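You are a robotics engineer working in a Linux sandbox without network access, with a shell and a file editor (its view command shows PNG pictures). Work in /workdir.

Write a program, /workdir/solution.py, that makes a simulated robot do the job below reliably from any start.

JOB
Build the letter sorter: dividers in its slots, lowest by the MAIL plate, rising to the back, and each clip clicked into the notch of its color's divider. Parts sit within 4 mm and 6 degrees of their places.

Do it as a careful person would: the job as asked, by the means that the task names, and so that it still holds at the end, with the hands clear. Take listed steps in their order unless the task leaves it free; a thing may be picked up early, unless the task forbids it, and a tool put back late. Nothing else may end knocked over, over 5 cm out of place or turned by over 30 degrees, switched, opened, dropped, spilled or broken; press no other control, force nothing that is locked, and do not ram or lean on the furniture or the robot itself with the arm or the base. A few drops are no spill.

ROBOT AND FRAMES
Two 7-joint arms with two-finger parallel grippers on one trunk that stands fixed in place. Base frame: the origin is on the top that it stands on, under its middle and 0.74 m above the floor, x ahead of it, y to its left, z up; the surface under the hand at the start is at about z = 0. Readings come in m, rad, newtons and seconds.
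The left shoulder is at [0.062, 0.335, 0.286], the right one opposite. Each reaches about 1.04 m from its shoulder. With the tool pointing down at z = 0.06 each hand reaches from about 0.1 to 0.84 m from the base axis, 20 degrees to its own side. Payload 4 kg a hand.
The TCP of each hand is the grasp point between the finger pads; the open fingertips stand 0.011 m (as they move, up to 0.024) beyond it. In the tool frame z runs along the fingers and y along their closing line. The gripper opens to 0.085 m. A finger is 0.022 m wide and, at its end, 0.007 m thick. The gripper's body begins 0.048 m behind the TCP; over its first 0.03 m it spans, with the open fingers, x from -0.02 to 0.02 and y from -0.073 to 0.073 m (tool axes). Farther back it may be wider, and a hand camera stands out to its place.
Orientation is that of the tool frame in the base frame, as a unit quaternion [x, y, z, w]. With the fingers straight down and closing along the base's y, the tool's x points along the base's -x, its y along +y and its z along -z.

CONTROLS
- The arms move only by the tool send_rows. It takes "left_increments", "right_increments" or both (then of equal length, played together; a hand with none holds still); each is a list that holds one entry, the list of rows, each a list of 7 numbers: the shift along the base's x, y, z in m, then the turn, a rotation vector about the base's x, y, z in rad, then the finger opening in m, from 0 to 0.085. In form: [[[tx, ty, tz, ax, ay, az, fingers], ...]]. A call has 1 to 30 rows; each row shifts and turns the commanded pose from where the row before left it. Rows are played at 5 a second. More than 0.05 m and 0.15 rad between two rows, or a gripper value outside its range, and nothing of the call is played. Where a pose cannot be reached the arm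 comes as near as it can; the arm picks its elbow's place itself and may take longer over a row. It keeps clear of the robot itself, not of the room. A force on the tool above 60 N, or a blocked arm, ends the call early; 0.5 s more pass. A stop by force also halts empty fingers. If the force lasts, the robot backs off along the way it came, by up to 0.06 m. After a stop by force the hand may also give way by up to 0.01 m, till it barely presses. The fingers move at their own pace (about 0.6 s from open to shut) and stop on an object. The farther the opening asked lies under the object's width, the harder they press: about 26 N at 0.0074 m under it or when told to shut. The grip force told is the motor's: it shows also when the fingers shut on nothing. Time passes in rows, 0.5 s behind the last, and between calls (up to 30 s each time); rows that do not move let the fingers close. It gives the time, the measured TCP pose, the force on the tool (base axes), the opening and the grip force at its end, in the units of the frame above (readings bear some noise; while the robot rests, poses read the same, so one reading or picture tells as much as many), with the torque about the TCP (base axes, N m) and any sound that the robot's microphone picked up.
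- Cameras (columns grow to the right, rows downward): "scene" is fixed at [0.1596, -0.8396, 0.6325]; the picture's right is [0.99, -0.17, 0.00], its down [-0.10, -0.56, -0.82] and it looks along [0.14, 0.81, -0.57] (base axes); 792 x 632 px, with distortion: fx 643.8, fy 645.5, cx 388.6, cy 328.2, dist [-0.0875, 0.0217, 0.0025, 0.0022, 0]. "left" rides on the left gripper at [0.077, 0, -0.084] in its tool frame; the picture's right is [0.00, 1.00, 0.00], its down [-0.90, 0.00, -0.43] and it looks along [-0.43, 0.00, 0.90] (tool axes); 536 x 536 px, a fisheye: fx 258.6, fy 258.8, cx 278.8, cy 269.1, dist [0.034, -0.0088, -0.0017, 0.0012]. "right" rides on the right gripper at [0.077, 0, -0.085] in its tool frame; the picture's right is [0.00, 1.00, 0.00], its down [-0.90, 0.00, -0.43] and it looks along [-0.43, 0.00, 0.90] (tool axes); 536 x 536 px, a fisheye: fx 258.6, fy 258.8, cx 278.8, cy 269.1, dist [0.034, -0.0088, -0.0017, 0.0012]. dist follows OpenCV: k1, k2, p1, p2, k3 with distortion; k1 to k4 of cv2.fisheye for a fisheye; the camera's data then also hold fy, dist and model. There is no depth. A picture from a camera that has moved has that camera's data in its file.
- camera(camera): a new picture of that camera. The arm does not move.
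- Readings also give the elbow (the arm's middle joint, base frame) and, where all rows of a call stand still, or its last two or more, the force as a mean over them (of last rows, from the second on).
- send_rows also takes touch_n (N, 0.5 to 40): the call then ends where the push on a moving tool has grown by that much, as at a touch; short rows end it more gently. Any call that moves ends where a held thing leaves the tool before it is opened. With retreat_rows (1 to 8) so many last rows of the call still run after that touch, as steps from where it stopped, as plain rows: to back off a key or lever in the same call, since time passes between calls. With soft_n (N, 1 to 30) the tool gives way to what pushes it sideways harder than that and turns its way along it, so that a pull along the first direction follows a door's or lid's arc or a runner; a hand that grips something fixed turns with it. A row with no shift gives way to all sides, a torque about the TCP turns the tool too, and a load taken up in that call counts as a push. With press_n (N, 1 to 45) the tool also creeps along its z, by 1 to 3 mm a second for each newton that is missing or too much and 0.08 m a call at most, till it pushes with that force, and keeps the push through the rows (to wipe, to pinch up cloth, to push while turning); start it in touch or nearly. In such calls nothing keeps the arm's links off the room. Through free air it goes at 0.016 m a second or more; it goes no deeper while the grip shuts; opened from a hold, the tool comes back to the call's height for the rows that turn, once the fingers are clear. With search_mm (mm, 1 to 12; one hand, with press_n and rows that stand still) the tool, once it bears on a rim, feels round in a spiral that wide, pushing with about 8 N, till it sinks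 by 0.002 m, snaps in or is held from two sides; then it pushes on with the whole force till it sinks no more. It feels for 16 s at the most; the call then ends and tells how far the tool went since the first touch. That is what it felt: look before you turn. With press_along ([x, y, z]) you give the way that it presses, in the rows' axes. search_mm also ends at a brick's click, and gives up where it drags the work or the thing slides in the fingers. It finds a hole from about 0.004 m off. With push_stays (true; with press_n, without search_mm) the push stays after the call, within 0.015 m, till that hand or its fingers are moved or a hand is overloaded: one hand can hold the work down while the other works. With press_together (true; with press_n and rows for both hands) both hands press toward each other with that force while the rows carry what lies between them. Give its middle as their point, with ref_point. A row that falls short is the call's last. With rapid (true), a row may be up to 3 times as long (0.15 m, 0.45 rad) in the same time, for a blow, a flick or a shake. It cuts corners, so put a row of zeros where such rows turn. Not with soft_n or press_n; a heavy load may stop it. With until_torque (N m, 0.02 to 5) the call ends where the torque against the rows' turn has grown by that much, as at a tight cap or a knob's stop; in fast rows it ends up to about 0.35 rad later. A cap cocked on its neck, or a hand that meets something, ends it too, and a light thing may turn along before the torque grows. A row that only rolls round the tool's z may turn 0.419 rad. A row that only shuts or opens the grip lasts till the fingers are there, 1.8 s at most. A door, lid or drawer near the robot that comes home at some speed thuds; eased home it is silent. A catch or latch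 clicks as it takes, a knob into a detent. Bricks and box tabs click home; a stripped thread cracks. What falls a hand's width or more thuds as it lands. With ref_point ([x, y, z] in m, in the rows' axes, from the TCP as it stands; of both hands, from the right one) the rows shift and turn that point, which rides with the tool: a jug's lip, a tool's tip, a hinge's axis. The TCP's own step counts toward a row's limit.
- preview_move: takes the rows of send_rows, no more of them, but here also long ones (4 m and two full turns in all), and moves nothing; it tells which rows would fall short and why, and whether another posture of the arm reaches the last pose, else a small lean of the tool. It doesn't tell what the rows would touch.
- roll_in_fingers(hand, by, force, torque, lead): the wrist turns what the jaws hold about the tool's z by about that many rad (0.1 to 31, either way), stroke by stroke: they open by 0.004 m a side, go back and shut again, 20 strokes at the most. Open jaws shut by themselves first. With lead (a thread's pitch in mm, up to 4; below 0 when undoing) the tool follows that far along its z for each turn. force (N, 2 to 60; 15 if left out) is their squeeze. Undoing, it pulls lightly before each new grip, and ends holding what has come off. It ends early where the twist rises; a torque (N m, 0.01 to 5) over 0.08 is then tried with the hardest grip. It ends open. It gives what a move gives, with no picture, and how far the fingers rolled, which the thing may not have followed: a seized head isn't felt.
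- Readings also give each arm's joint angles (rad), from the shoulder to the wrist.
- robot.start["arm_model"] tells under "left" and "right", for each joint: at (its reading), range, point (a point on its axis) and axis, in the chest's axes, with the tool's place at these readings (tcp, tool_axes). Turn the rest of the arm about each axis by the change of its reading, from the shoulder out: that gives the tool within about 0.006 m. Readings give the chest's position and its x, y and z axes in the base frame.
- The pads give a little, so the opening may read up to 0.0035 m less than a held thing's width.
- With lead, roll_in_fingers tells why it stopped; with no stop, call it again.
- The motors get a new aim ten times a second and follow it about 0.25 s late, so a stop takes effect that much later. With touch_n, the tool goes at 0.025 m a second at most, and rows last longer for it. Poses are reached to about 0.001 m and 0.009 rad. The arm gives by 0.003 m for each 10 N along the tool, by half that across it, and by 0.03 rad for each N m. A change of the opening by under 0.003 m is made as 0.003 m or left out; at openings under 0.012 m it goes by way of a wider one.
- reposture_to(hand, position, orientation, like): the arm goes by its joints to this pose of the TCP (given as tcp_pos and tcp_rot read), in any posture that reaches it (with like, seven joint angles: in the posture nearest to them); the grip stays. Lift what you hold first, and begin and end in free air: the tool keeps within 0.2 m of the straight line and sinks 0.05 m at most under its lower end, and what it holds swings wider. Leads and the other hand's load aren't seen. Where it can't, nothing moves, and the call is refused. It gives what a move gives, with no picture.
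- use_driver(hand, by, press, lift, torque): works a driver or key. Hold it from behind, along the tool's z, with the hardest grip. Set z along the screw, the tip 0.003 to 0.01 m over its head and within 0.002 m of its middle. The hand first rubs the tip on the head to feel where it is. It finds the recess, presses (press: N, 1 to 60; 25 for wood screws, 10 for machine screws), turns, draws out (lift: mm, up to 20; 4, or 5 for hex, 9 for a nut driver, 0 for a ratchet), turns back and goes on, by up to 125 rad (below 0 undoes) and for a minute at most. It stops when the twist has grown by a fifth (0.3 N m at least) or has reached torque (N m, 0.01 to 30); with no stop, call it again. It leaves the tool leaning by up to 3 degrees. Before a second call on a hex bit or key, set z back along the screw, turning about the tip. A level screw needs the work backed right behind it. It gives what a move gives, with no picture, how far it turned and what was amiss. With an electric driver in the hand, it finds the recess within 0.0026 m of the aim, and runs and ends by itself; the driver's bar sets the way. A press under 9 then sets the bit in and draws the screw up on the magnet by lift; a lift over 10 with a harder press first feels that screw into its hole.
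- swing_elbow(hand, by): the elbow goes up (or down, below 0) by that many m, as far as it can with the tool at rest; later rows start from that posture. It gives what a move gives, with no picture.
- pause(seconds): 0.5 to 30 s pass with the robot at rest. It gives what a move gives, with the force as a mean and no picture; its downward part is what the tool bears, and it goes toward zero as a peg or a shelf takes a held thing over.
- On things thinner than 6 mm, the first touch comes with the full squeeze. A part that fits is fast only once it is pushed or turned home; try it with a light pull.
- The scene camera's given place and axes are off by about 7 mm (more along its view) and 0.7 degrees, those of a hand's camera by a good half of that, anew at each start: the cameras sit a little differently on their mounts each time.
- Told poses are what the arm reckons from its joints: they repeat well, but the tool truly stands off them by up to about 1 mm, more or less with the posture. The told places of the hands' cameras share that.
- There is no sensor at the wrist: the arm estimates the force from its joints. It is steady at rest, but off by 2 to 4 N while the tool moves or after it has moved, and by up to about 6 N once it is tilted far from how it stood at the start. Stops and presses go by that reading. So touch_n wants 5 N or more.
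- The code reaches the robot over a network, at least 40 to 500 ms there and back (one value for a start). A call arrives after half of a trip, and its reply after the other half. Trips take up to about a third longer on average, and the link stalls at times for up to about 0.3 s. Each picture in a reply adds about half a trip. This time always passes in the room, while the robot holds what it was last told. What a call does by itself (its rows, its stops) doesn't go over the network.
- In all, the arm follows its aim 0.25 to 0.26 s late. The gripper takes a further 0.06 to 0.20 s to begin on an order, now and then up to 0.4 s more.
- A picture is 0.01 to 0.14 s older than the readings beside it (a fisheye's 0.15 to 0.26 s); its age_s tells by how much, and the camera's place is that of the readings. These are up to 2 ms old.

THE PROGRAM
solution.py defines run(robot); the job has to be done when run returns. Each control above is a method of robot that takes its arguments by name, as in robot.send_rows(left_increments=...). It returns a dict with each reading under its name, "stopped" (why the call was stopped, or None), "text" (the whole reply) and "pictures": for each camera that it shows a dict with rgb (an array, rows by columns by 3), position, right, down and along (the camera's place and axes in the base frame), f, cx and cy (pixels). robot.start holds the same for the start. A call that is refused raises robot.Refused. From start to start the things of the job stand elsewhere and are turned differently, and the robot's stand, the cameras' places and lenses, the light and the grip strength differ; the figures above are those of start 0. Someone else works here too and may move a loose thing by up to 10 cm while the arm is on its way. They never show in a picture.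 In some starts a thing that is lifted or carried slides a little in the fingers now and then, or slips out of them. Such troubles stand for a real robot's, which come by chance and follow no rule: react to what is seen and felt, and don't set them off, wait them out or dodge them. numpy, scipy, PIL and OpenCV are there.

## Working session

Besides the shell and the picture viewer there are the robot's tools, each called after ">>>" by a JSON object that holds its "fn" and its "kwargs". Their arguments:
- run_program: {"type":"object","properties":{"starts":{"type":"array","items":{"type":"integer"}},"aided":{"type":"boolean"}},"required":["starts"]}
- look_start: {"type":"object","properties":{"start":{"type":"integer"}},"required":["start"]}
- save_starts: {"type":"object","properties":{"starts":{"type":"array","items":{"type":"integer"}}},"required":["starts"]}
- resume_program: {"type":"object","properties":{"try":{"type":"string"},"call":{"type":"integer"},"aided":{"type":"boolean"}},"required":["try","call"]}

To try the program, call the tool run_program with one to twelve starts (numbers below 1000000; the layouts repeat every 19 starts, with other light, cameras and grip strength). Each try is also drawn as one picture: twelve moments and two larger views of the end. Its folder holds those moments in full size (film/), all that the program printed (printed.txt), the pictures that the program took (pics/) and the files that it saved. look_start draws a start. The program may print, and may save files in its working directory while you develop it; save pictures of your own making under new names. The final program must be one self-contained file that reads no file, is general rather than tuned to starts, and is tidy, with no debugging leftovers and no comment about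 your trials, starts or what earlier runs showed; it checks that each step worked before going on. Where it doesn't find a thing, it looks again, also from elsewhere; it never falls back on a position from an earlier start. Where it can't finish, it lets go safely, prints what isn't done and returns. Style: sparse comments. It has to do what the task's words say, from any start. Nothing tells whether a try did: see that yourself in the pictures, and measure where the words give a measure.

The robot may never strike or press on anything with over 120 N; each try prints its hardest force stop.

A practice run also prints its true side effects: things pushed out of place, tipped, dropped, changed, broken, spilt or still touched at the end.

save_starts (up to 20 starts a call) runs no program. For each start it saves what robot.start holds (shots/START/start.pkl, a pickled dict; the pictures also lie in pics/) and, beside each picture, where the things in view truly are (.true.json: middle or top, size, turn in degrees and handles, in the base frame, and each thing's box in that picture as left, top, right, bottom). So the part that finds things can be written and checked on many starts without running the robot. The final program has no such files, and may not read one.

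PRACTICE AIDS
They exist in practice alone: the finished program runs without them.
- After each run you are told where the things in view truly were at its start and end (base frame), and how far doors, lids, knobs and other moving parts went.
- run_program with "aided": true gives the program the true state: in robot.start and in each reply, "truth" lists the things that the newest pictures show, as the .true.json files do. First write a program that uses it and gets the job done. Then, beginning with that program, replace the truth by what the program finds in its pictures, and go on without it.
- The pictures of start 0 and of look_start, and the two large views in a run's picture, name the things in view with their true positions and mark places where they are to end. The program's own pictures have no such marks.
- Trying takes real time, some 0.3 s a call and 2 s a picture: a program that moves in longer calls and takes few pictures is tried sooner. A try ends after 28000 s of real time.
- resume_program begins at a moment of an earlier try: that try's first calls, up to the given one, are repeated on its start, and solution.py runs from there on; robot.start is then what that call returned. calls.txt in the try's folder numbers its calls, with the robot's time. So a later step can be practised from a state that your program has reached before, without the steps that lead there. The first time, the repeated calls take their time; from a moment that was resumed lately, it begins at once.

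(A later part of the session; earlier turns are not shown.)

```bash
cd /workdir && sed -n 1,520p solution.py
```

```text
"""Builds the letter sorter: dividers into the base by height, then each clip onto its divider."""
import functools
import itertools
from collections import namedtuple

import cv2
import numpy as np
from scipy import ndimage
from scipy.sparse.csgraph import dijkstra
from scipy.spatial.transform import Rotation

X, Y, Z = np.eye(3)
CORNERS = np.array(list(itertools.product((-0.5, 0.5), repeat=3)))
DOWN = np.diag([-1.0, 1.0, -1.0, 1.0])
COLORS = ("red", "yellow", "green", "blue")
# Hue range in degrees, and the saturation from which a pixel counts fully.
PAINTS = {"red": (-36, 6, 0.7), "yellow": (-96, -75, 0.7), "green": (-165, -98, 0.4), "blue": (75, 150, 0.35),
          "wood": (-76, -58, 0.35), "brown": (-49, -12, 0.2), "brass": (-95, -62, 0.4)}

BASE_SIZE = np.array([0.190, 0.122, 0.024])
SLOT_PLACES = (-0.042, -0.014, 0.014, 0.042)
SLOT_SIZE = (0.1215, 0.0055)
DIVIDER_HEIGHTS = (0.065, 0.081, 0.097, 0.113)
DIVIDER_LENGTH, DIVIDER_THICKNESS = 0.170, 0.004
FOOT_HEIGHT = 0.007
TONGUE_LENGTH, TONGUE_HEIGHT = 0.120, 0.015
NOTCH_LENGTH, NOTCH_DEPTH = 0.041, 0.006
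STRIPE_SIZE, STRIPE_PLACE, STRIPE_DROP = (0.047, 0.011), 0.0505, 0.0095
CLIP_SIZE = np.array([0.040, 0.014, 0.025])
CHANNEL_WIDTH, CHANNEL_DEPTH = 0.005, 0.012

OPEN = 0.085
FINGER_WIDTH = 0.022
SPARE, LET_GO, SQUEEZE = 0.014, 0.006, 0.012
STANDOFF = 0.045
CARRY_HEIGHT, SAFE_HEIGHT = 0.04, 0.155
# Shares of a part's outline that a picture has to bear out.
TRACE, FOUND, LIKELY, SURE = 0.2, 0.35, 0.5, 0.68
EDGE_NOISE = 1.5
FOCUS = 0.145


class Trouble(Exception):
    """A step did not work out; the caller may look again and retry."""


# ---------------------------------------------------------------- geometry

def frame(rotation=np.eye(3), position=(0, 0, 0)):
    pose = np.eye(4)
    pose[:3, :3], pose[:3, 3] = rotation, position
    return pose


def shift(*vector):
    return frame(position=np.ravel(vector))


def turn(axis, degrees):
    return frame(Rotation.from_rotvec(np.radians(degrees) * np.asarray(axis, float)).as_matrix())


def twist(six):
    return frame(Rotation.from_rotvec(six[3:]).as_matrix(), six[:3])


def carry(pose, points):
    return np.asarray(points) @ pose[:3, :3].T + pose[:3, 3]


def placed(pose, balls):
    return np.c_[carry(pose, balls[:, :3]), balls[:, 3]]


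def squared(pose):
    return frame(Rotation.from_matrix(pose[:3, :3]).as_matrix(), pose[:3, 3])


def unit(vectors):
    return vectors / (np.linalg.norm(vectors, axis=-1, keepdims=True) + 1e-12)


def heading(pose):
    return np.degrees(np.arctan2(pose[1, 0], pose[0, 0]))


def level(pose, height):
    return shift(*pose[:2, 3], height) @ turn(Z, heading(pose))


def rotation_between(a, b):
    return Rotation.from_matrix(b[:3, :3] @ a[:3, :3].T).as_rotvec()


def distance(a, b):
    return np.linalg.norm(a[:3, 3] - b[:3, 3])


inverse = np.linalg.inv


def box_gaps(boxes, points):
    """Signed distance from each point to the nearest box; a box is (pose, size)."""
    gaps = np.full(points.shape[:-1], np.inf)
    for pose, size in boxes:
        over = np.abs((points - pose[:3, 3]) @ pose[:3, :3]) - np.asarray(size) / 2
        gaps = np.minimum(gaps, np.linalg.norm(np.maximum(over, 0), axis=-1) + np.minimum(over.max(-1), 0))
    return gaps


def ball_gaps(centers, radii, others):
    """Smallest gap between each set of balls (sets x balls x 3) and fixed balls (rows of x, y, z, r)."""
    squares = (centers ** 2).sum(-1)[..., None] - 2 * centers @ others[:, :3].T + (others[:, :3] ** 2).sum(-1)
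    return (np.sqrt(np.maximum(squares, 0)) - others[:, 3] - radii[:, None]).min((-1, -2))


# ---------------------------------------------------------------- the robot's shape

def fingertip(opening):
    """How far the fingertips stand beyond the TCP."""
    return np.sqrt(0.0575 ** 2 - (opening / 2 - 0.0055) ** 2) - 0.033


def gripper_balls(opening):
    """Balls (x, y, z, r in the tool frame) that cover the gripper."""
    tip, half = fingertip(opening), opening / 2
    swing = 0.68 - 0.8 * opening / OPEN
    inner, outer = np.array([half + 0.0077, tip - 0.0445]), np.array([half + 0.0257, tip - 0.051])
    crank = np.array([0.0306 + 0.0317 * np.cos(swing), 0.0317 * np.sin(swing) - 0.0835])
    finger = [(x, half + 0.0035, tip - 0.0035 - 0.0065 * k, 0.0036) for x in (-0.008, 0, 0.008) for k in range(6)]
    finger += [(0, half + 0.007, tip - back, 0.007) for back in (0.014, 0.024, 0.034)]
    for a, b, width, count in ((inner, outer, 0.008, 3), (outer, crank, 0.007, 5), (inner, (0.013, -0.078), 0.012, 5)):
        finger += [(x, *point, 0.0075) for point in np.linspace(a, b, count) for x in (-width, width)]
    finger += [(0, 0.018, -0.078, 0.021), (-0.044, 0.009, -0.106, 0.021), (-0.044, 0.009, -0.124, 0.021),
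               (0.057, 0.03, -0.152, 0.02)]
    middle = [(0, 0, -0.108, 0.04), (0.057, 0, -0.152, 0.02), (0.084, 0, -0.098, 0.02)]
    middle += [(0, 0, -back, 0.043) for back in (0.14, 0.18, 0.22)]
    return np.vstack([finger, np.array(finger) * (1, -1, 1, 1), middle])


HULL = np.array([(0, side * y, z, radius) for side in (-1, 1)
                 for y, z, radius in ((0.02, 0.005, 0.022), (0.04, -0.035, 0.03), (0.04, -0.07, 0.032))]
                + [(0, 0, -0.108, 0.045), (0, 0, -0.14, 0.045), (-0.044, 0, -0.115, 0.035), (0.084, 0, -0.098, 0.022),
                   (0.057, 0.02, -0.152, 0.03), (0.057, -0.02, -0.152, 0.03)])
TRUNK = np.array([(0, 0, z, 0.035) for z in np.arange(0.1, 1.2, 0.04)]
                 + [(x, 0, 0.05, 0.055) for x in (-0.04, 0, 0.03)])
SIDE_ROOM = 0.63
PARKING = {"right": (0.4, -0.6, 0.44), "left": (0.42, 0.45, 0.38)}


class Arm:
    """Kinematics of one arm."""

    LINKS = ((0, 1, 4, 0.052), (1, 3, 10, 0.058), (3, 5, 8, 0.05), (5, 6, 5, 0.044))

    def __init__(self, model, chest):
        self.at = np.array(model["at"])
        self.low, self.high = np.array(model["range"]).T
        self.points = np.array(model["point"]) + chest
        self.axes = unit(np.array(model["axis"]))
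        self.tool = frame(Rotation.from_matrix(np.array(model["tool_axes"]).T).as_matrix(),
                          np.array(model["tcp"]) + chest)
        self.pedestal = np.array([(*self.points[0, :2], z, 0.05) for z in np.arange(0.02, 0.3, 0.03)])
        self.radii = np.concatenate([[radius] * count for _, _, count, radius in self.LINKS])

    def forward(self, q):
        """Joint points, joint axes and tool poses for rows of joint angles."""
        q = np.atleast_2d(q)
        moved = np.tile(np.eye(4), (len(q), 1, 1))
        points, axes = [], []
        for point, axis, angle in zip(self.points, self.axes, (q - self.at).T):
            points.append(moved[:, :3, :3] @ point + moved[:, :3, 3])
            axes.append(moved[:, :3, :3] @ axis)
            moved[:, :3, :3] = moved[:, :3, :3] @ Rotation.from_rotvec(angle[:, None] * axis).as_matrix()
            moved[:, :3, 3] = points[-1] - moved[:, :3, :3] @ point
        return np.stack(points, 1), np.stack(axes, 1), moved @ self.tool

    def solve(self, poses, q, steps=22):
        """Joint angles near q that reach the poses, and which of them do."""
        q = np.array(q, float)
        for _ in range(steps):
            points, axes, tools = self.forward(q)
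            turns = Rotation.from_matrix(poses[:, :3, :3] @ tools[:, :3, :3].transpose(0, 2, 1)).as_rotvec()
            error = np.hstack([poses[:, :3, 3] - tools[:, :3, 3], 0.3 * turns])
            jacobian = np.concatenate([np.cross(axes, tools[:, None, :3, 3] - points), 0.3 * axes], 2)
            normal = jacobian.transpose(0, 2, 1) @ jacobian + 1e-4 * np.eye(6)
            step = (jacobian @ np.linalg.solve(normal, error[..., None]))[..., 0]
            q += step / np.maximum(1, 2 * np.abs(step).max(1, keepdims=True))
            q[:, ::2] = (q[:, ::2] + np.pi) % (2 * np.pi) - np.pi
            q[:, 1::2] = np.clip(q[:, 1::2], self.low[1::2], self.high[1::2])
        return q, np.linalg.norm(error, axis=1) < 5e-4

    def seeds(self, poses):
        """Elbow-up guesses with the elbow swung by several amounts: poses x swings x 7."""
        wrist = poses[:, :3, 3] - 0.31 * poses[:, :3, 2] - self.points[1]
        bearing = np.arctan2(wrist[:, 1], wrist[:, 0]) * np.sign(self.axes[0, 2])
        return np.array([[(angle + 0.6 * swing, 0.5, swing, 1.6, -0.5 * swing, 1.1, 0)
                          for swing in (-1.2, -0.6, 0, 0.6, 1.2)] for angle in bearing])

    def link_centers(self, points):
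        return np.concatenate([np.linspace(points[:, a], points[:, b], count, axis=1)
                               for a, b, count, _ in self.LINKS], 1)

    def strain(self, q):
        """A cost for postures near a joint's end, near a singularity or with the elbow far out."""
        slack = np.minimum(q - self.low, self.high - q)
        cost = (np.clip(1 - slack / 0.3, 0, None) ** 2).sum(1) + 0.15 * np.abs(q[:, 2])
        cost += np.clip(1 - np.abs(q[:, 5]) / 0.4, 0, None) + np.clip(1 - q[:, 3] / 0.6, 0, None)
        return np.where((slack.min(1) > 0.05) & (q[:, 3] > 0.25), cost, np.inf)


# ---------------------------------------------------------------- pictures

def camera_pose(picture):
    axes = np.column_stack([picture["right"], picture["down"], picture["along"]])
    return frame(Rotation.from_matrix(axes).as_matrix(), picture["position"])


def behind_balls(eye, points, balls):
    rays = points - eye
    centers = balls[:, :3] - eye
    along = unit(rays) @ centers.T
    aside = (centers ** 2).sum(1) - along ** 2
    nearer = along < np.linalg.norm(rays, axis=1, keepdims=True)
    return ((aside < (balls[:, 3] + 0.001) ** 2) & (along > 0.02) & nearer).any(1)


def first_hits(eye, points, boxes):
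    """The box that each ray from the eye through a point meets first, or -1."""
    poses, halves = np.array([pose for pose, _ in boxes]), np.array([size for _, size in boxes])[:, None] / 2
    start = (eye - poses[:, None, :3, 3]) @ poses[:, :3, :3]
    rays = (points - eye) @ poses[:, :3, :3] + 1e-12
    near, far = (-halves - start) / rays, (halves - start) / rays
    enter, leave = np.minimum(near, far).max(2), np.maximum(near, far).min(2)
    enter[(enter > leave) | (enter < 0)] = np.inf
    return np.where(np.isfinite(enter.min(0)), enter.argmin(0), -1)


def likeness(rgb, paint):
    """How much each pixel looks like the paint; for a slot, how dark it is."""
    if paint == "slot":
        return -np.log(rgb.mean(-1) + 0.03)
    lowest, highest, saturation = PAINTS[paint]
    red, green, blue = np.moveaxis(np.log(rgb + 0.03), -1, 0)
    hue = np.degrees(np.arctan2(blue - green, red - green))
    within = np.clip(np.minimum(hue - lowest, highest - hue) / 4 + 0.5, 0, 1)
    return within * np.clip(2 * np.hypot(red - green, blue - green) / saturation - 1, 0, 1)


class View:
    """A picture of a hand's fisheye camera, balanced so that the desk is white."""

    def __init__(self, picture, hand):
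        self.hand = hand
        self.told = camera_pose(picture)
        self.offset = np.eye(4)
        self.focal = np.array([picture["f"], picture["fy"]])
        self.center = np.array([picture["cx"], picture["cy"]])
        self.distortion = np.r_[picture["dist"][::-1], 1.0]
        self.rgb = picture["rgb"].astype(np.float32)
        white = self.white()
        self.glare = (np.median(self.rgb, axis=2) > min(1.15 * white.mean(), 250)).astype(np.float32)
        self.rgb /= white
        self.opening = hand.width
        self.robot = np.vstack([TRUNK, hand.arm_balls()[:-9], hand.other.arm_balls(),
                                placed(hand.other.pose, gripper_balls(hand.other.width))])
        self.cover, self.maps = None, {}

    def white(self):
        pixels = self.rgb[::4, ::4].reshape(-1, 3)
        pale = pixels[pixels.min(1) > 0.72 * pixels.max(1)]
        bright = pale[pale.sum(1) > 0.7 * np.percentile(pale.sum(1), 90)]
        return np.median(bright, 0)

    @property
    def pose(self):
        return self.told @ self.offset @ self.hand.correction

    @property
    def tool(self):
        return self.told @ self.offset @ inverse(self.hand.mount)

    @property
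    def eye(self):
        return self.pose[:3, 3]

    def nudge(self, motion):
        self.offset = self.offset @ motion

    def project(self, points):
        pose = self.pose
        local = (points - pose[:3, 3]) @ pose[:3, :3]
        radius = np.hypot(local[..., 0], local[..., 1]) + 1e-12
        angle = np.arctan2(radius, local[..., 2])
        scale = angle * np.polyval(self.distortion, angle ** 2) / radius
        return local[..., :2] * scale[..., None] * self.focal + self.center

    def sample(self, pixels, image=None):
        pixels = pixels.astype(np.float32)
        return cv2.remap(self.rgb if image is None else image, pixels[..., 0], pixels[..., 1], cv2.INTER_LINEAR)

    def likeness(self, paint):
        if paint not in self.maps:
            self.maps[paint] = likeness(self.rgb, paint).astype(np.float32)
        return self.maps[paint]

    def in_picture(self, pixels):
        inside = (pixels > 4).all(-1) & (pixels < np.array(self.rgb.shape[1::-1]) - 5).all(-1)
        return inside & (np.linalg.norm((pixels - self.center) / self.focal, axis=-1) < 1.08)

    def sees(self, points):
        own = carry(inverse(self.tool), np.vstack([self.eye, points]))
        hidden = behind_balls(own[0], own[1:], gripper_balls(self.opening)) | behind_balls(self.eye, points, self.robot)
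        return self.in_picture(self.project(points)) & ~hidden

    def open_pixels(self):
        """1 where the picture shows the room rather than the robot."""
        if self.cover is None:
            rows, columns = np.indices(self.rgb.shape[:2])
            self.cover = self.in_picture(np.dstack([columns, rows])).astype(np.float32)
            balls = np.vstack([placed(self.tool, gripper_balls(self.opening)), self.robot])
            ranges = np.linalg.norm(balls[:, :3] - self.eye, axis=1)
            ahead = (balls[:, :3] - self.eye) @ self.pose[:3, 2] > 0.25 * ranges
            circle = np.exp(1j * np.linspace(0, 2 * np.pi, 12, endpoint=False))
            for ball in balls[ahead & (ranges > 1.8 * balls[:, 3])]:
                a = unit(np.cross(ball[:3] - self.eye, self.pose[:3, 0]))
                b = unit(np.cross(ball[:3] - self.eye, a))
                rim = ball[:3] + (ball[3] + 0.003) * (np.outer(circle.real, a) + np.outer(circle.imag, b))
                cv2.fillConvexPoly(self.cover, self.project(rim).astype(np.int32), 0)
        return self.cover


# ---------------------------------------------------------------- the parts

class Part:
    """A rigid thing made of painted blocks (center, size, paint).

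    MARK is a point in its color; PERCH is how much too high it stands where it has missed its seat."""

    def __init__(self, name, pose, blocks, spacing):
        self.name, self.pose, self.blocks = name, pose, blocks
        self.carried = []
        rows = []
        for index, (center, size, _) in enumerate(blocks):
            for axis, a, b in itertools.product(range(3), (-0.5, 0.5), (-0.5, 0.5)):
                count = int(size[axis] / spacing)
                for share in (np.arange(count) + 0.5) / max(count, 1) - 0.5:
                    rows.append((*(center + np.roll((share, a, b), axis) * size), axis, index))
        rows = np.array(rows)
        self.edges = rows[self.is_sharp(rows[:, :3])]
        corners = np.array([center + sign * np.array(size) / 2 for center, size, _ in blocks for sign in (-1, 1)])
        self.middle, self.size = (corners.max(0) + corners.min(0)) / 2, np.ptp(corners, axis=0)

    def is_sharp(self, points):
        return np.ones(len(points), bool)

    def shown_edges(self):
        return self.edges

    def family(self):
        return [self] + [member for part in self.carried for member in part.family()]

    def put(self, pose):
        """Move to a pose, along with all that it carries."""
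        moved = pose @ inverse(self.pose)
        for member in self.family():
            member.pose = squared(moved @ member.pose)

    def nudge(self, motion):
        self.put(self.pose @ motion)

    def seats(self, carrier):
        """The two poses, half a turn apart, in which it sits on its carrier."""
        return np.array([carrier.pose @ self.place() @ turn(Z, spin) for spin in (0, 180)])

    def seat(self, carrier):
        return max(self.seats(carrier), key=lambda pose: pose[:3, 0] @ self.pose[:3, 0])

    def is_home(self, carrier):
        """Whether it is in its seat, but for a last push."""
        off = inverse(self.seat(carrier)) @ self.pose
        return np.abs(off[:3, 3] / (0.003, 0.002, 0.006)).max() < 1 and off[:3, :3].diagonal().min() > 0.995

    @property
    def up(self):
        """Which of its axes points upward the most."""
        axis = np.abs(self.pose[2, :3]).argmax()
        return np.eye(3)[axis] * np.sign(self.pose[2, axis])

    def play(self):
        """How far it may be off its pose, as it rests on a level surface or else leans on something."""
        if self.pose[2, :3] @ self.up < 0.995:
            return leeway(3, 3)
        return leeway(10 - 9 * np.abs(self.up), 0.3 + 10 * np.abs(self.up))

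    def box(self):
        return self.pose @ shift(self.middle), self.size

    def corners(self):
        return carry(self.pose, self.middle + self.size * CORNERS)

    def balls(self, hold):
        """Balls in the tool frame that stand for the part while it is held."""
        radius = self.size.min() / 2
        spans = [np.linspace(radius - side / 2, side / 2 - radius, int(side / 0.02) + 2) for side in self.size]
        centers = np.unique(list(itertools.product(*spans)), axis=0) + self.middle
        return np.c_[carry(hold, centers), np.full(len(centers), radius)]


class Base(Part):
    """The origin is under its middle, x runs along the slots, and the MAIL plate faces -y."""

    def __init__(self, pose):
        top = BASE_SIZE[2]
        slots = [((0, y, top), (*SLOT_SIZE, 2e-5), "slot") for y in SLOT_PLACES]
        super().__init__("base", pose, [((0, 0, top / 2), BASE_SIZE, "brown"), *slots], 0.0027)

    def shown_edges(self):
        return self.edges[~np.isin(self.edges[:, 4], [1 + DIVIDER_HEIGHTS.index(d.height) for d in self.carried])]

    def is_under(self, part):
        return np.abs(carry(inverse(self.pose), part.pose[:3, 3]) / BASE_SIZE)[:2].max() < 0.5


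class Divider(Part):
    """The origin is in the middle of its top line, x runs along it and z points up."""

    MARK = np.array([STRIPE_PLACE, 0, -STRIPE_DROP])
    PERCH = TONGUE_HEIGHT

    def __init__(self, color, height, pose):
        self.color, self.height = color, height
        ear, board = (DIVIDER_LENGTH - NOTCH_LENGTH) / 2, height - TONGUE_HEIGHT - NOTCH_DEPTH
        blocks = [((0, 0, -NOTCH_DEPTH - board / 2), (DIVIDER_LENGTH, DIVIDER_THICKNESS, board), "wood"),
                  ((0, 0, TONGUE_HEIGHT / 2 - height), (TONGUE_LENGTH, DIVIDER_THICKNESS, TONGUE_HEIGHT), "wood")]
        for side in (-1, 1):
            blocks.append(((side * (NOTCH_LENGTH + ear) / 2, 0, -NOTCH_DEPTH / 2),
                           (ear, DIVIDER_THICKNESS, NOTCH_DEPTH), "wood"))
            blocks.append(((side * STRIPE_PLACE, 0, -STRIPE_DROP),
                           (STRIPE_SIZE[0], DIVIDER_THICKNESS + 2e-5, STRIPE_SIZE[1]), color))
        super().__init__(f"{color} divider", pose, blocks, 0.003)

    def is_sharp(self, points):
        return (DIVIDER_LENGTH / 2 - np.abs(points[:, 0]) > 0.008) | (points[:, 2] < -0.008)

    def play(self):
        return leeway((2, 8, 0.5), (0.2, 0.2, 4)) if self.pose[2, 2] > 0.999 else leeway(8, 4)

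    def place(self):
        """Where it belongs, in the base's frame."""
        return shift(0, SLOT_PLACES[DIVIDER_HEIGHTS.index(self.height)], BASE_SIZE[2] - TONGUE_HEIGHT + self.height)


class Clip(Part):
    """The origin is in its middle, x runs along the channel and z points to the closed side."""

    MARK = np.zeros(3)
    PERCH = NOTCH_DEPTH

    def __init__(self, color, pose):
        self.color = color
        length, width, height = CLIP_SIZE
        wall = (width - CHANNEL_WIDTH) / 2
        blocks = [((0, 0, CHANNEL_DEPTH / 2), (length, width, height - CHANNEL_DEPTH), color)]
        blocks += [((0, side * (width - wall) / 2, (CHANNEL_DEPTH - height) / 2), (length, wall, CHANNEL_DEPTH), color)
                   for side in (-1, 1)]
        super().__init__(f"{color} clip", pose, blocks, 0.0015)

    def place(self):
        """Where it belongs, in its divider's frame."""
        return shift(0, 0, CLIP_SIZE[2] / 2 - NOTCH_DEPTH - CHANNEL_DEPTH)


# ---------------------------------------------------------------- fitting parts to pictures

class Outline:
    """The points of a part's painted edges that a view should show."""

    def __init__(self, view, part, scene, paints=None):
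        self.view, self.part = view, part
        scene = [part] + [other for other in scene if other is not part]
        boxes = [(item.pose @ shift(center), size) for item in scene for center, size, _ in item.blocks]
        painted = np.array([paint for item in scene for *_, paint in item.blocks] + ["room"])
        edges = part.shown_edges()
        edges = edges[np.isin(painted[edges[:, 4].astype(int)], paints or painted)]
        self.local, self.axis, self.block = edges[:, :3], edges[:, 3].astype(int), edges[:, 4].astype(int)
        points, _, normals = self.geometry()
        normals *= np.linalg.norm(points - view.eye, axis=1, keepdims=True) / view.focal.mean()
        within, inner, outer, beyond = (first_hits(view.eye, points + pixels * normals, boxes)
                                        for pixels in (-1.5, -0.1, 0.1, 2.5))
        keep = (inner == self.block) & (painted[outer] != painted[self.block])
        keep &= (painted[within] == painted[inner]) & (painted[beyond] == painted[outer])
        keep &= (painted[self.block] != "wood") | ~np.isin(outer, np.flatnonzero(painted[:len(part.blocks)] != "wood"))
        keep[keep] = view.sees(points[keep])
        self.local, self.axis, self.block = self.local[keep], self.axis[keep], self.block[keep]
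        self.paints = painted[self.block]

    def geometry(self):
        """The points, their edges' directions, and the outward directions across the line of sight."""
        pose = self.part.pose
        points, along = carry(pose, self.local), pose[:3, :3].T[self.axis]
        centers = carry(pose, [center for center, *_ in self.part.blocks])[self.block]
        normals = unit(np.cross(points - self.view.eye, along))
        return points, along, normals * np.sign((normals * (points - centers)).sum(1, keepdims=True))

    def measure(self, reach):
        """Search across each edge for the paint's border, up to `reach` pixels away."""
        self.points, along, self.normals = self.geometry()
        rays = self.points - self.view.eye
        self.pixel = np.linalg.norm(rays, axis=1) / self.view.focal.mean()
        steps = np.arange(-reach - 2, reach + 2.1, 0.5)
        line = self.points[:, None] + (self.pixel[:, None] * steps)[..., None] * self.normals[:, None]
        beside = (self.pixel[:, None] * np.cross(self.normals, unit(rays)))[:, None]
        rgb = np.mean([self.view.sample(self.view.project(line + k * beside)) for k in (-0.8, 0, 0.8)], 0)
        like = np.zeros(rgb.shape[:2])
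        for paint in set(self.paints):
            like[self.paints == paint] = likeness(rgb[self.paints == paint], paint)
        border = np.clip(like[:, :-8] - like[:, 8:], 0, 1)
        slope = np.linalg.norm(rgb[:, 2:] - rgb[:, :-2], axis=2)
        best = (border * slope[:, 3:-3] * np.exp(-0.5 * (steps[4:-4] / reach) ** 2)).argmax(1)
```

```bash
cd /workdir && sed -n 520,1000p solution.py
```

```text
        best = (border * slope[:, 3:-3] * np.exp(-0.5 * (steps[4:-4] / reach) ** 2)).argmax(1)
        rows = np.arange(len(best))
        before, peak, after = (slope[rows, best + k] for k in (2, 3, 4))
        self.miss = steps[best + 4] + np.clip(0.25 * (after - before) / np.maximum(2 * peak - before - after, 1e-6),
                                              -0.5, 0.5)
        self.found = border[rows, best] > 0.25
        washed_out = self.view.sample(self.view.project(line[:, int(2 * reach), None]), self.view.glare)[:, 0] > 0.5
        self.length = np.linalg.norm(np.cross(along, unit(rays)), axis=1) * (self.found | ~washed_out)
        self.strength = self.found * self.length * border[rows, best] * np.where(self.paints == "brown", 0.3, 1)

    def jacobian(self, owner):
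        if isinstance(owner, Part) and self.part in owner.family():
            pose, sign = owner.pose, 1
        elif owner is self.view:
            pose, sign = self.view.pose, -1
        elif owner is self.view.hand:
            pose, sign = self.view.tool @ shift(0, 0, FOCUS), -1
        else:
            return np.zeros((len(self.points), 6))
        normals = self.normals @ pose[:3, :3]
        return sign * np.hstack([normals, np.cross(carry(inverse(pose), self.points), normals)]) / self.pixel[:, None]


def leeway(millimeters, degrees):
    return np.r_[np.ones(3) * millimeters / 1000, np.ones(3) * np.radians(degrees)] + 1e-6


def fit(views, parts, scene, free, reach=10, paints=None):
    """Move the owners in `free` (parts, views or hands, each within its leeway) till the parts match the views.

    Returns for each part the share of its outline that was found in place."""
    weights = 1 / np.concatenate(list(free.values())) ** 2
    moved = np.zeros(len(weights))
    for stage, reach in enumerate((reach, reach, reach / 2, reach / 2, 3, 2, 2)):
        if stage in (0, 2, 5):
            outlines = [Outline(view, part, scene, paints) for view in views for part in parts
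                        if view.in_picture(view.project(part.corners())).any()]
            outlines = [outline for outline in outlines if len(outline.local)]
        if not outlines:
            break
        for outline in outlines:
            outline.measure(np.ceil(reach))
        miss = np.concatenate([outline.miss for outline in outlines])
        strength = np.concatenate([outline.strength for outline in outlines])
        jacobian = np.block([[outline.jacobian(owner) for owner in free] for outline in outlines])
        step = np.zeros(len(weights))
        for scale in (reach, reach / 2, reach / 4, reach / 4):
            weighted = jacobian.T * strength / (1 + ((miss - jacobian @ step) / scale) ** 2) ** 2 / EDGE_NOISE ** 2
            step = np.linalg.solve(weighted @ jacobian + np.diag(weights), weighted @ miss - weights * moved)
        moved += step
        for owner, six in zip(free, step.reshape(-1, 6)):
            owner.nudge(twist(six))
    shares = []
    for part in parts:
        own = [outline for outline in outlines if outline.part is part]
        in_place = sum(outline.length @ (outline.found & (np.abs(outline.miss) < 1.5)) for outline in own)
        shares.append(in_place / (sum(outline.length.sum() for outline in own) + 8))
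    return shares


# ---------------------------------------------------------------- finding things on the desk

class Grid:
    """Cells over the part of the desk that the hands reach."""

    LOW, HIGH = np.array([-0.04, -0.68]), np.array([0.64, 0.62])

    def __init__(self, step):
        self.step = step
        self.xy = np.dstack(np.meshgrid(*(np.arange(a, b, step) for a, b in zip(self.LOW, self.HIGH)), indexing="ij"))

    def layers(self, views, images, height):
        """What each view's image holds for the cells at that height, and whether the view shows them."""
        points = np.dstack([self.xy, np.full(self.xy.shape[:2], height)])
        pixels = [view.project(points) for view in views]
        values = [view.sample(at, image) for view, at, image in zip(views, pixels, images)]
        shown = [view.sample(at, view.open_pixels()) > 0.99 for view, at in zip(views, pixels)]
        return np.array(values), np.array(shown)

    def index(self, xy):
        index = np.rint((xy - self.LOW) / self.step).astype(int).clip(0, np.array(self.xy.shape[:2]) - 1)
        return index[..., 0], index[..., 1]


def rectangle_kernel(local, length, width, step):
    """Weights that reward a filled rectangle with an empty rim."""
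    outside = (np.abs(local) - (length / 2, width / 2)).max(2)
    inside, around = np.clip(0.5 - outside / step, 0, 1), np.abs(outside - 0.006) < 0.003
    return (inside / inside.sum() - around / around.sum()).astype(np.float32)


def matches(views, paints, height, marks, count):
    """Level poses at which all rectangles (x of the middle, length, width) match the paints, best first."""
    grid = Grid(0.002)
    values, shown = grid.layers(views, [sum(map(view.likeness, paints)) for view in views], height)
    evidence = ((values * shown).sum(0) / (shown.sum(0) + 0.5)).astype(np.float32)
    radius = max(abs(x) + np.hypot(length, width) / 2 for x, length, width in marks) + 0.01
    span = np.arange(-int(radius / grid.step), int(radius / grid.step) + 1) * grid.step
    offsets = np.dstack(np.meshgrid(span, span, indexing="ij"))
    yaws, scores = np.arange(0, 180, np.degrees(0.005 / radius)), []
    for yaw in yaws:
        kernels = [rectangle_kernel(offsets @ turn(Z, yaw)[:2, :2] - (x, 0), *size, grid.step) for x, *size in marks]
        scores.append(np.min([cv2.filter2D(evidence, -1, kernel) for kernel in kernels], 0))
    best, angles = np.max(scores, 0), yaws[np.argmax(scores, 0)]
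    peaks = map(tuple, np.argwhere((best == ndimage.maximum_filter(best, 21)) & (best > 0.06 / len(marks))))
    return [shift(*grid.xy[cell], height) @ turn(Z, angles[cell])
            for cell in sorted(peaks, key=lambda cell: -best[cell])[:count]]


def best_fitting(views, guesses, scene, room=None):
    """The guess that fits the views best, and the share of its outline that was found."""
    shares = [fit(views, [part], scene, {part: part.play() if room is None else room}, 6)[0] for part in guesses]
    return (guesses[np.argmax(shares)], max(shares)) if shares else (None, 0)


def fit_best_of(views, part, poses, scene, room, reaches=(6,)):
    """Fit the part from each pose and with each reach, and leave it where it fits best; returns that share."""
    results = [(0, part.pose)]
    for pose, reach in itertools.product(poses, reaches):
        part.put(pose)
        results.append((fit(views, [part], scene, {part: room}, reach)[0], part.pose))
    share, pose = max(results, key=lambda result: result[0])
    part.put(pose)
    return share


def find_sorter(views, base, front, least=0.25):
    """Move the base, with all that it carries, to where it fits best; `front` is the way its plate roughly faces."""
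    paints = ["brown", "wood"] if base.carried else ["brown"]
    peaks = matches(views, paints, BASE_SIZE[2], [(0, *BASE_SIZE[:2])], 3)
    members, results = [base, *base.carried], []
    for divider in base.carried:
        divider.put(divider.seat(base))
    for pose in [base.pose] + [peak @ shift(0, aside, 0) for peak in peaks for aside in (0, -0.014, 0.014)]:
        base.put(level(pose, 0) @ turn(Z, 180 * (pose[:3, 1] @ front > 0)))
        results.append((np.mean(fit(views, members, base.family(), {base: base.play()}, 8)), base.pose))
        if results[-1][0] > 0.58:
            break
    share, pose = max(results, key=lambda result: result[0])
    base.put(pose)
    if share < least:
        raise Trouble("the base is not to be seen")


def fit_mount(hand, views, base):
    """Correct the place of a hand's camera by its views of the empty base; False unless every view bears it out."""
    free = {base: leeway((10, 10, 0.2), (0, 0, 5)), hand: leeway(5, 0.5)}
    peaks = matches(views, ["brown"], BASE_SIZE[2], [(0, *BASE_SIZE[:2])], 1)
    offsets = [(0, 0), (0.012, 0), (-0.012, 0), (0, 0.012), (0, -0.012)]
    for offset, guess in itertools.product(offsets, [base.pose, *peaks]):
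        hand.correction = np.eye(4)
        base.put(level(guess, 0) @ turn(Z, 180 * (guess[:3, 0] @ base.pose[:3, 0] < 0)) @ shift(*offset, 0))
        fit(views, [base], [], free, 16)
        fit(views, [base], [], free | {view: leeway(0.3, 0.05) for view in views}, 4, ["slot"])
        shares = [fit([view], [base], [], {view: leeway(0, 0)}, 3)[0] for view in views]
        if min(shares) > SURE and np.linalg.norm(rotation_between(np.eye(4), hand.correction)) < np.radians(2.5):
            return True
        for view in views:
            view.offset = np.eye(4)
    hand.correction = np.eye(4)
    return False


def find_standing(views, color, height, scene):
    """The best match for a divider that stands upright in its holder, and its share."""
    stripes = [(side * STRIPE_PLACE, STRIPE_SIZE[0], 0.005) for side in (-1, 1)]
    guesses = [Divider(color, height, pose @ shift(0, 0, STRIPE_DROP))
               for pose in matches(views, [color], FOOT_HEIGHT + height - STRIPE_DROP, stripes, 2)]
    return best_fitting(views, guesses, scene, leeway((10, 10, 1), (0.3, 0.5, 5)))


def identify_dividers(views, scene):
    """The standing dividers, lowest first; each height is given to one color only."""
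    options = {key: find_standing(views, *key, scene) for key in itertools.product(COLORS, DIVIDER_HEIGHTS)}
    dividers = max(([options[key] for key in zip(order, DIVIDER_HEIGHTS)] for order in itertools.permutations(COLORS)),
                   key=lambda row: sum(share ** 2 for _, share in row))
    dividers = [divider for divider, _ in dividers if divider]
    shares = [fit(views, [divider], scene + dividers, {divider: divider.play()}, 4)[0] for divider in dividers]
    if len(dividers) < len(COLORS) or min(shares) < TRACE:
        raise Trouble("not all dividers are to be seen")
    return dividers


def find_divider(views, color, height, scene):
    """A divider that stands in its holder, or else wherever it has fallen."""
    standing, share = find_standing(views, color, height, scene)
    fallen = share < SURE and find_fallen(views, Divider(color, height, np.eye(4)), scene, max(share, LIKELY))
    return fallen or (standing if share > TRACE else None)


def find_clip(views, color, scene):
    """A clip that rests on the desk or on a low thing, or else wherever it has fallen."""
    length, width, height = CLIP_SIZE
    for floor in (0, 0.021):
        poses = [pose @ shift(0, 0, -width / 2) @ turn(X, 90)
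                 for pose in matches(views, [color], floor + width, [(0, length, height)], 2)]
        poses += [pose @ shift(0, 0, -height / 2)
                  for pose in matches(views, [color], floor + height, [(0, length, width)], 2)]
        clip, share = best_fitting(views, [Clip(color, pose) for pose in poses], scene)
        if share > SURE:
            break
    else:
        clip = find_fallen(views, Clip(color, np.eye(4)), scene, LIKELY)
    if clip and closed_side(views, clip, scene) < 0:
        clip.nudge(turn(X, 180))
    return clip


def without_parts(view, paint, scene):
    """The likeness to a paint, blanked where the known parts bear it."""
    image = view.likeness(paint).copy()
    for part in scene:
        for center, size, _ in (block for block in part.blocks if block[2] == paint):
            corners = carry(part.pose, center + CORNERS * np.add(size, 0.004))
            if view.in_picture(view.project(corners)).any():
                cv2.fillConvexPoly(image, cv2.convexHull(view.project(corners).astype(np.int32)), 0)
    return cv2.GaussianBlur(image, (0, 0), 1.5) * view.open_pixels()


def color_peaks(views, images, count):
    """The places in the room at which the views agree most on small patches in their images."""
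    grid, heights = Grid(0.004), np.arange(0.004, 0.135, 0.006)
    patches = [image - cv2.morphologyEx(image, cv2.MORPH_OPEN, np.ones((31, 31))) for image in images]
    layers = (grid.layers(views, patches, height) for height in heights)
    score = ndimage.gaussian_filter([values.sum(0) / (shown.sum(0) + 2) for values, shown in layers], (0.6, 1.5, 1.5))
    peaks = map(tuple, np.argwhere((score == ndimage.maximum_filter(score, 9)) & (score > 0.04)))
    return [np.r_[grid.xy[cell[1:]], heights[cell[0]]] for cell in sorted(peaks, key=lambda cell: -score[cell])[:count]]


def find_fallen(views, part, scene, least):
    """Look for a part in any pose: try many turns about each patch of its color, and fit the likeliest."""
    images = {paint: [without_parts(view, paint, scene) for view in views] for *_, paint in part.blocks}
    turns = Rotation.random(15000, random_state=0).as_matrix()
    results = [(0, part.pose)]
    for peak in color_peaks(views, images[part.color], 5):
        if peak[2] > 0.05 + part.size[2] and box_gaps([other.box() for other in scene], peak) > 0.03:
            continue
        score = 0
        for center, size, paint in part.blocks:
            points = peak + (center + 0.85 * CORNERS * size - part.MARK) @ turns.transpose(0, 2, 1)
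            seen = sum(view.sample(view.project(points), image) for view, image in zip(views, images[paint]))
            score += seen.mean(1) - 200 * np.clip(-0.006 - points[..., 2].min(1), 0, None)
        poses = []
        for _ in range(6):
            rotation = turns[score.argmax()]
            score[(np.abs(rotation.T @ turns).diagonal(0, 1, 2) > 0.93).all(1)] = -np.inf
            poses.append(frame(rotation, peak - rotation @ part.MARK))
        results.append((fit_best_of(views, part, poses, scene, leeway(10, 20), [8]), part.pose))
        if results[-1][0] > SURE:
            break
    share, pose = max(results, key=lambda result: result[0])
    part.put(pose)
    return part if share > least else None


def face_colors(view, pose, normal, spans, scene=()):
    """The colors on a grid (xs, ys, zs) of a face, and how squarely the view shows it: 0 where it doesn't."""
    points = carry(pose, np.stack(np.meshgrid(*spans, indexing="ij"), -1).squeeze())
    flat = points.reshape(-1, 3)
    hidden = ~view.sees(flat) | np.array([first_hits(view.eye, flat, [part.box()]) >= 0 for part in scene]).any(0)
    facing = max(unit(view.eye - flat.mean(0)) @ pose[:3, :3] @ normal, 0)
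    return view.sample(view.project(points)), facing * (hidden.mean() < 0.1)


def clip_marks(view, pose, scene):
    """How well the view shows a clip's channel, and the print beside its closed side, where the pose has them."""
    half, across, marks = CLIP_SIZE / 2, (-0.0048, 0, 0.0048), 0
    faces = [(-Z, np.linspace(-0.015, 0.015, 9), -half[2], 0.2)]
    faces += [(side * X, side * half[0], np.linspace(-0.01, -0.004, 4), 0) for side in (-1, 1)]
    for normal, xs, zs, expected in faces:
        rgb, facing = face_colors(view, pose, normal, (xs, across, zs), scene)
        wall, channel, other_wall = np.log(rgb + 0.03).mean(int(normal[0] != 0))
        contrast = min(np.abs(channel - wall).max(), np.abs(channel - other_wall).max())
        marks += facing ** 2 * (min(contrast, 0.6) - expected)
    for side in (-1, 1):
        spans = np.linspace(-0.014, 0.014, 29), side * half[1], np.linspace(-0.008, 0.008, 16)
        rgb, facing = face_colors(view, pose, side * Y, spans, scene)
        busy = np.abs(np.diff(rgb.mean(2), axis=0)).mean(0) + 1e-3
        marks += facing ** 4 * busy[8:].sum() / busy.sum()
    return marks


def closed_side(views, clip, scene):
    """Above 0 where the views bear out which side of the clip is the closed one, below 0 where it is the other."""
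    scene = [part for part in scene if part is not clip]
    return sum(clip_marks(view, clip.pose, scene) - clip_marks(view, clip.pose @ turn(X, 180), scene) for view in views)


def plate_vote(view, pose):
    """Above 0 where the view shows brass on the -y side of a base at that pose, below 0 where it shows none."""
    spans = np.linspace(-0.022, 0.022, 23), -BASE_SIZE[1] / 2, BASE_SIZE[2] / 2 + np.linspace(-0.005, 0.005, 5)
    rgb, facing = face_colors(view, pose, -Y, spans)
    return likeness(rgb, "brass").mean() - 0.25 if facing > 0.15 else 0.0


class Clutter:
    """Everything on the desk that is not a part: how high it stands, and where the desk is bare."""

    def __init__(self, views, parts):
        self.grid = grid = Grid(0.005)
        images = [self.marked(view, parts) for view in views]
        values, shown = grid.layers(views, images, 0.01)
        shown &= values[..., 3] < 1.01
        seen, plain = shown.sum(0), ((values[..., 3] > 0.5) & shown).sum(0)
        flat = self.agreeing(values, shown) >= np.clip(seen // 2, 1, 2)
        tall = np.zeros(seen.shape)
        for height in np.arange(0.04, SAFE_HEIGHT, 0.0075):
            tall[self.solid(views, images, flat, height)] = height + 0.005
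        for part in parts:
            tall[box_gaps([part.box()], np.dstack([grid.xy, np.full(seen.shape, part.box()[0][2, 3])])) < 0.02] = 0
        labels, _ = ndimage.label(tall, np.ones((3, 3)))
        tall[np.bincount(labels.ravel())[labels] < 10] = 0
        low = ndimage.binary_opening(plain < 0.25 * seen, np.ones((2, 2)))
        self.heights = np.maximum(0.025 * low, ndimage.grey_dilation(ndimage.grey_closing(tall, 5), 3))
        levels = np.arange(0, 0.3, grid.step)
        empty = levels >= self.heights[..., None]
        self.field = grid.step * (ndimage.distance_transform_edt(empty) - ndimage.distance_transform_edt(~empty))
        gray = (values[..., :3].mean(-1) / [[[np.median(value[mask][:, :3])]] for value, mask in zip(values, shown)])
        edges = np.array([ndimage.gaussian_gradient_magnitude(layer, 0.7) > 0.02 for layer in gray])
        bare = (seen >= 2) & (plain > 0.5 * seen) & ((edges & shown).sum(0) < 0.6 * seen) & (self.heights == 0)
        self.bare = grid.step * ndimage.distance_transform_edt(self.without_paper(bare, values, shown))

    @staticmethod
    def without_paper(bare, values, shown):
        """The plain patches but those that are bluer than the desk, which may be the top of a pile."""
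        tints = np.ma.array(np.log((values[..., 2] + 0.05) / (values[..., 0] + 0.05)), mask=~(shown & bare))
        for _ in range(3):
            tints -= (tints - tints.mean(0)).mean((1, 2)).filled(0)[:, None, None]
        tint = (tints.mean(0) - np.ma.median(tints)).filled(0)
        labels, count = ndimage.label(ndimage.binary_opening(bare, np.ones((5, 5))))
        return np.r_[False, ndimage.mean(tint, labels, 1 + np.arange(count)) < 0.03][labels]

    @staticmethod
    def marked(view, parts):
        """The picture with a fourth layer: 1 where it is as plain as the desk, 2 where it shows a part."""
        rgb = cv2.GaussianBlur(view.rgb, (0, 0), 1.2)
        plain = (rgb.min(2) > 0.4) & (rgb.min(2) > 0.68 * rgb.max(2))
        known = np.zeros(plain.shape, np.float32)
        for part in parts:
            if (unit(part.corners() - view.eye) @ view.pose[:3, 2]).min() > 0.1:
                cv2.fillConvexPoly(known, cv2.convexHull(view.project(part.corners()).astype(np.int32)), 2)
        plain = cv2.erode(plain.astype(np.float32), np.ones((5, 5)))
        return np.dstack([rgb, np.maximum(plain, cv2.dilate(known, np.ones((9, 9))))])

    @staticmethod
    def agreeing(values, shown):
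        """For each view and cell, how many other views show nearly the same color there."""
        logs = np.log(values[..., :3] + 0.05)
        count = np.zeros(shown.shape, int)
        for a, b in itertools.combinations(range(len(logs)), 2):
            both = np.nonzero(shown[a] & shown[b])
            apart = logs[a][both] - logs[b][both]
            brighter = apart.mean(1)
            same = (np.abs(brighter) < 0.4) & (np.abs(apart - brighter[:, None]).max(1) < 0.12)
            count[a][both] += same
            count[b][both] += same
        return count

    def solid(self, views, images, flat, height):
        """The cells at that height where the views agree on a color that nothing flat accounts for."""
        grid = self.grid
        values, shown = grid.layers(views, images, height)
        shown &= ~((values[..., 3] > 0.5) & shown).any(0)
        votes = 0
        for view, explained, agreed in zip(views, flat, self.agreeing(values, shown)):
            ground = view.eye[:2] + (grid.xy - view.eye[:2]) * (view.eye[2] - 0.01) / (view.eye[2] - height)
            inside = ((ground > grid.LOW) & (ground < grid.HIGH)).all(2)
            votes += inside & ~explained[grid.index(ground)] & (agreed > 0)
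        return (votes >= 2) & (votes > 0.5 * shown.sum(0))

    def gaps(self, points):
        index = np.moveaxis((points - (*self.grid.LOW, 0)) / self.grid.step, -1, 0)
        return ndimage.map_coordinates(self.field, index, order=1, mode="nearest") - self.grid.step / 2

    def spots(self, part, others, count):
        """Places with room to lay a part down, the handiest first; a clip wants bare desk."""
        points, boxes = np.dstack([self.grid.xy, np.full(self.bare.shape, 0.01)]), [other.box() for other in others]
        radius = np.linalg.norm(part.size) / 2 + 0.008
        room = np.minimum(self.bare if isinstance(part, Clip) else self.gaps(points), box_gaps(boxes, points)) - radius
        above = np.minimum(self.gaps(points + 0.08 * Z), box_gaps(boxes, points + 0.08 * Z))
        outward = np.clip(np.abs(points[..., 1]) - 0.35, 0, None)
        score = 3 * np.minimum(room, 0.027) + np.minimum(above, 0.12) - outward
        score -= 0.4 * np.linalg.norm(points - part.pose[:3, 3], axis=2)
        score[(room < 0) | (points[..., 0] < 0.16) | (outward > 0.15)] = -np.inf
        spots = []
        while len(spots) < count and np.isfinite(score.max()):
            spots.append(self.grid.xy[np.unravel_index(score.argmax(), score.shape)])
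            score[np.linalg.norm(self.grid.xy - spots[-1], axis=2) < 0.04] = -np.inf
        return spots


# ---------------------------------------------------------------- moving a hand

def ball_centers(poses, balls):
    return balls[:, :3] @ np.swapaxes(poses[..., :3, :3], -1, -2) + poses[..., None, :3, 3]


def bottom(poses, balls):
    """The height of the lowest point of the balls, for each tool pose."""
    return (ball_centers(poses, balls)[..., 2] - balls[:, 3]).min(-1)


class Hand:
    def __init__(self, name, cell):
        start = cell.robot.start
        self.name, self.cell, self.robot = name, cell, cell.robot
        self.arm = Arm(start["arm_model"][name], np.array(start["chest position"]))
        self.opening = OPEN
        self.held, self.hold, self.origin, self.grasp = None, None, None, None
        self.correction, self.snapped = np.eye(4), False
        self.mounts = [inverse(self.pose) @ camera_pose(start["pictures"][name])]
        homes = np.array([shift(PARKING[name]) @ turn(Z, spin) @ DOWN for spin in range(0, 360, 45)])
        q, good = self.arm.solve(homes, self.arm.seeds(homes)[:, 2])
        self.home = q[np.where(good, self.arm.strain(q) + 0.1 * np.abs(q[:, 6]), np.inf).argmin()]

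    def reading(self, key):
        return self.cell.reply[f"{self.name}_{key}"]

    @property
    def other(self):
        return next(hand for hand in self.cell.hands if hand is not self)

    @property
    def q(self):
        return np.array(self.reading("joint angles"))

    @property
    def width(self):
        return self.reading("gripper_width")

    @property
    def pose(self):
        return frame(Rotation.from_quat(self.reading("tcp_rot")).as_matrix(), self.reading("tcp_pos"))

    @property
    def mount(self):
        return squared(np.mean(self.mounts, 0))

    def nudge(self, motion):
        """Correct the camera's place, by a motion about the spot at which it was calibrated."""
        pivot = inverse(self.mount) @ shift(0, 0, FOCUS)
        self.correction = pivot @ motion @ inverse(pivot) @ self.correction

    def load(self):
        return self.held.balls(self.hold) if self.held else np.zeros((0, 4))

    def arm_balls(self, q=None):
        links = self.arm.link_centers(self.arm.forward(self.q if q is None else q)[0])[0]
        return np.vstack([self.arm.pedestal, np.c_[links, self.arm.radii]])

    def body(self, parked=False):
        """Balls that the other arm keeps away from."""
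        q, pose = (self.home, self.arm.forward(self.home)[2][0]) if parked else (self.q, self.pose)
        return np.vstack([self.arm_balls(q), placed(pose, np.vstack([HULL, self.load()]) + (0, 0, 0, 0.02))])

    def room(self, q, tool, other):
        """The least spare room in each posture, beyond the margins kept from the robot itself and the wall."""
        if len(q) > 500:
            return np.concatenate([self.room(q[k:k + 500], tool, other) for k in range(0, len(q), 500)])
        points, _, poses = self.arm.forward(q)
        links, radii = self.arm.link_centers(points), self.arm.radii
        fixed = np.vstack([TRUNK, other])
        own = np.vstack([fixed, self.arm.pedestal])
        tips = ball_centers(poses, tool)
        shaft = ball_centers(poses, np.array([(0, 0, -back, 0) for back in (0.04, 0.1, 0.16)]))
        upper_arm = np.linalg.norm(tips[:, :, None] - links[:, None, 4:12], axis=-1) - tool[:, 3, None]
        return np.min([ball_gaps(tips, tool[:, 3], own) - 0.01, upper_arm.min((1, 2)) - 0.075,
                       ball_gaps(shaft, np.zeros(3), self.other.arm.pedestal) - 0.075,
                       ball_gaps(links[:, 4:-9], radii[4:-9], fixed) - 0.022,
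                       ball_gaps(links[:, -9:], radii[-9:], own) - 0.024,
                       (links[:, 8:-5, 2] - radii[8:-5]).min(1) - 0.14,
                       (SIDE_ROOM - links[..., 1] - radii).min(1), (SIDE_ROOM - tips[..., 1] - tool[:, 3]).min(1)], 0)

    def postures(self, poses, other, lift=0.0, near=None):
        """For each pose the best posture above it and its cost, with the way from `near` or the parking place."""
        seeds = self.arm.seeds(poses)
        count = seeds.shape[1]
        targets = np.repeat(poses, count, 0)
        rises = np.maximum(SAFE_HEIGHT - bottom(targets, HULL), lift)
        q, good = self.arm.solve(targets, seeds.reshape(-1, 7))
        cost, alive = np.where(good, 0.0, np.inf), np.flatnonzero(good)
```

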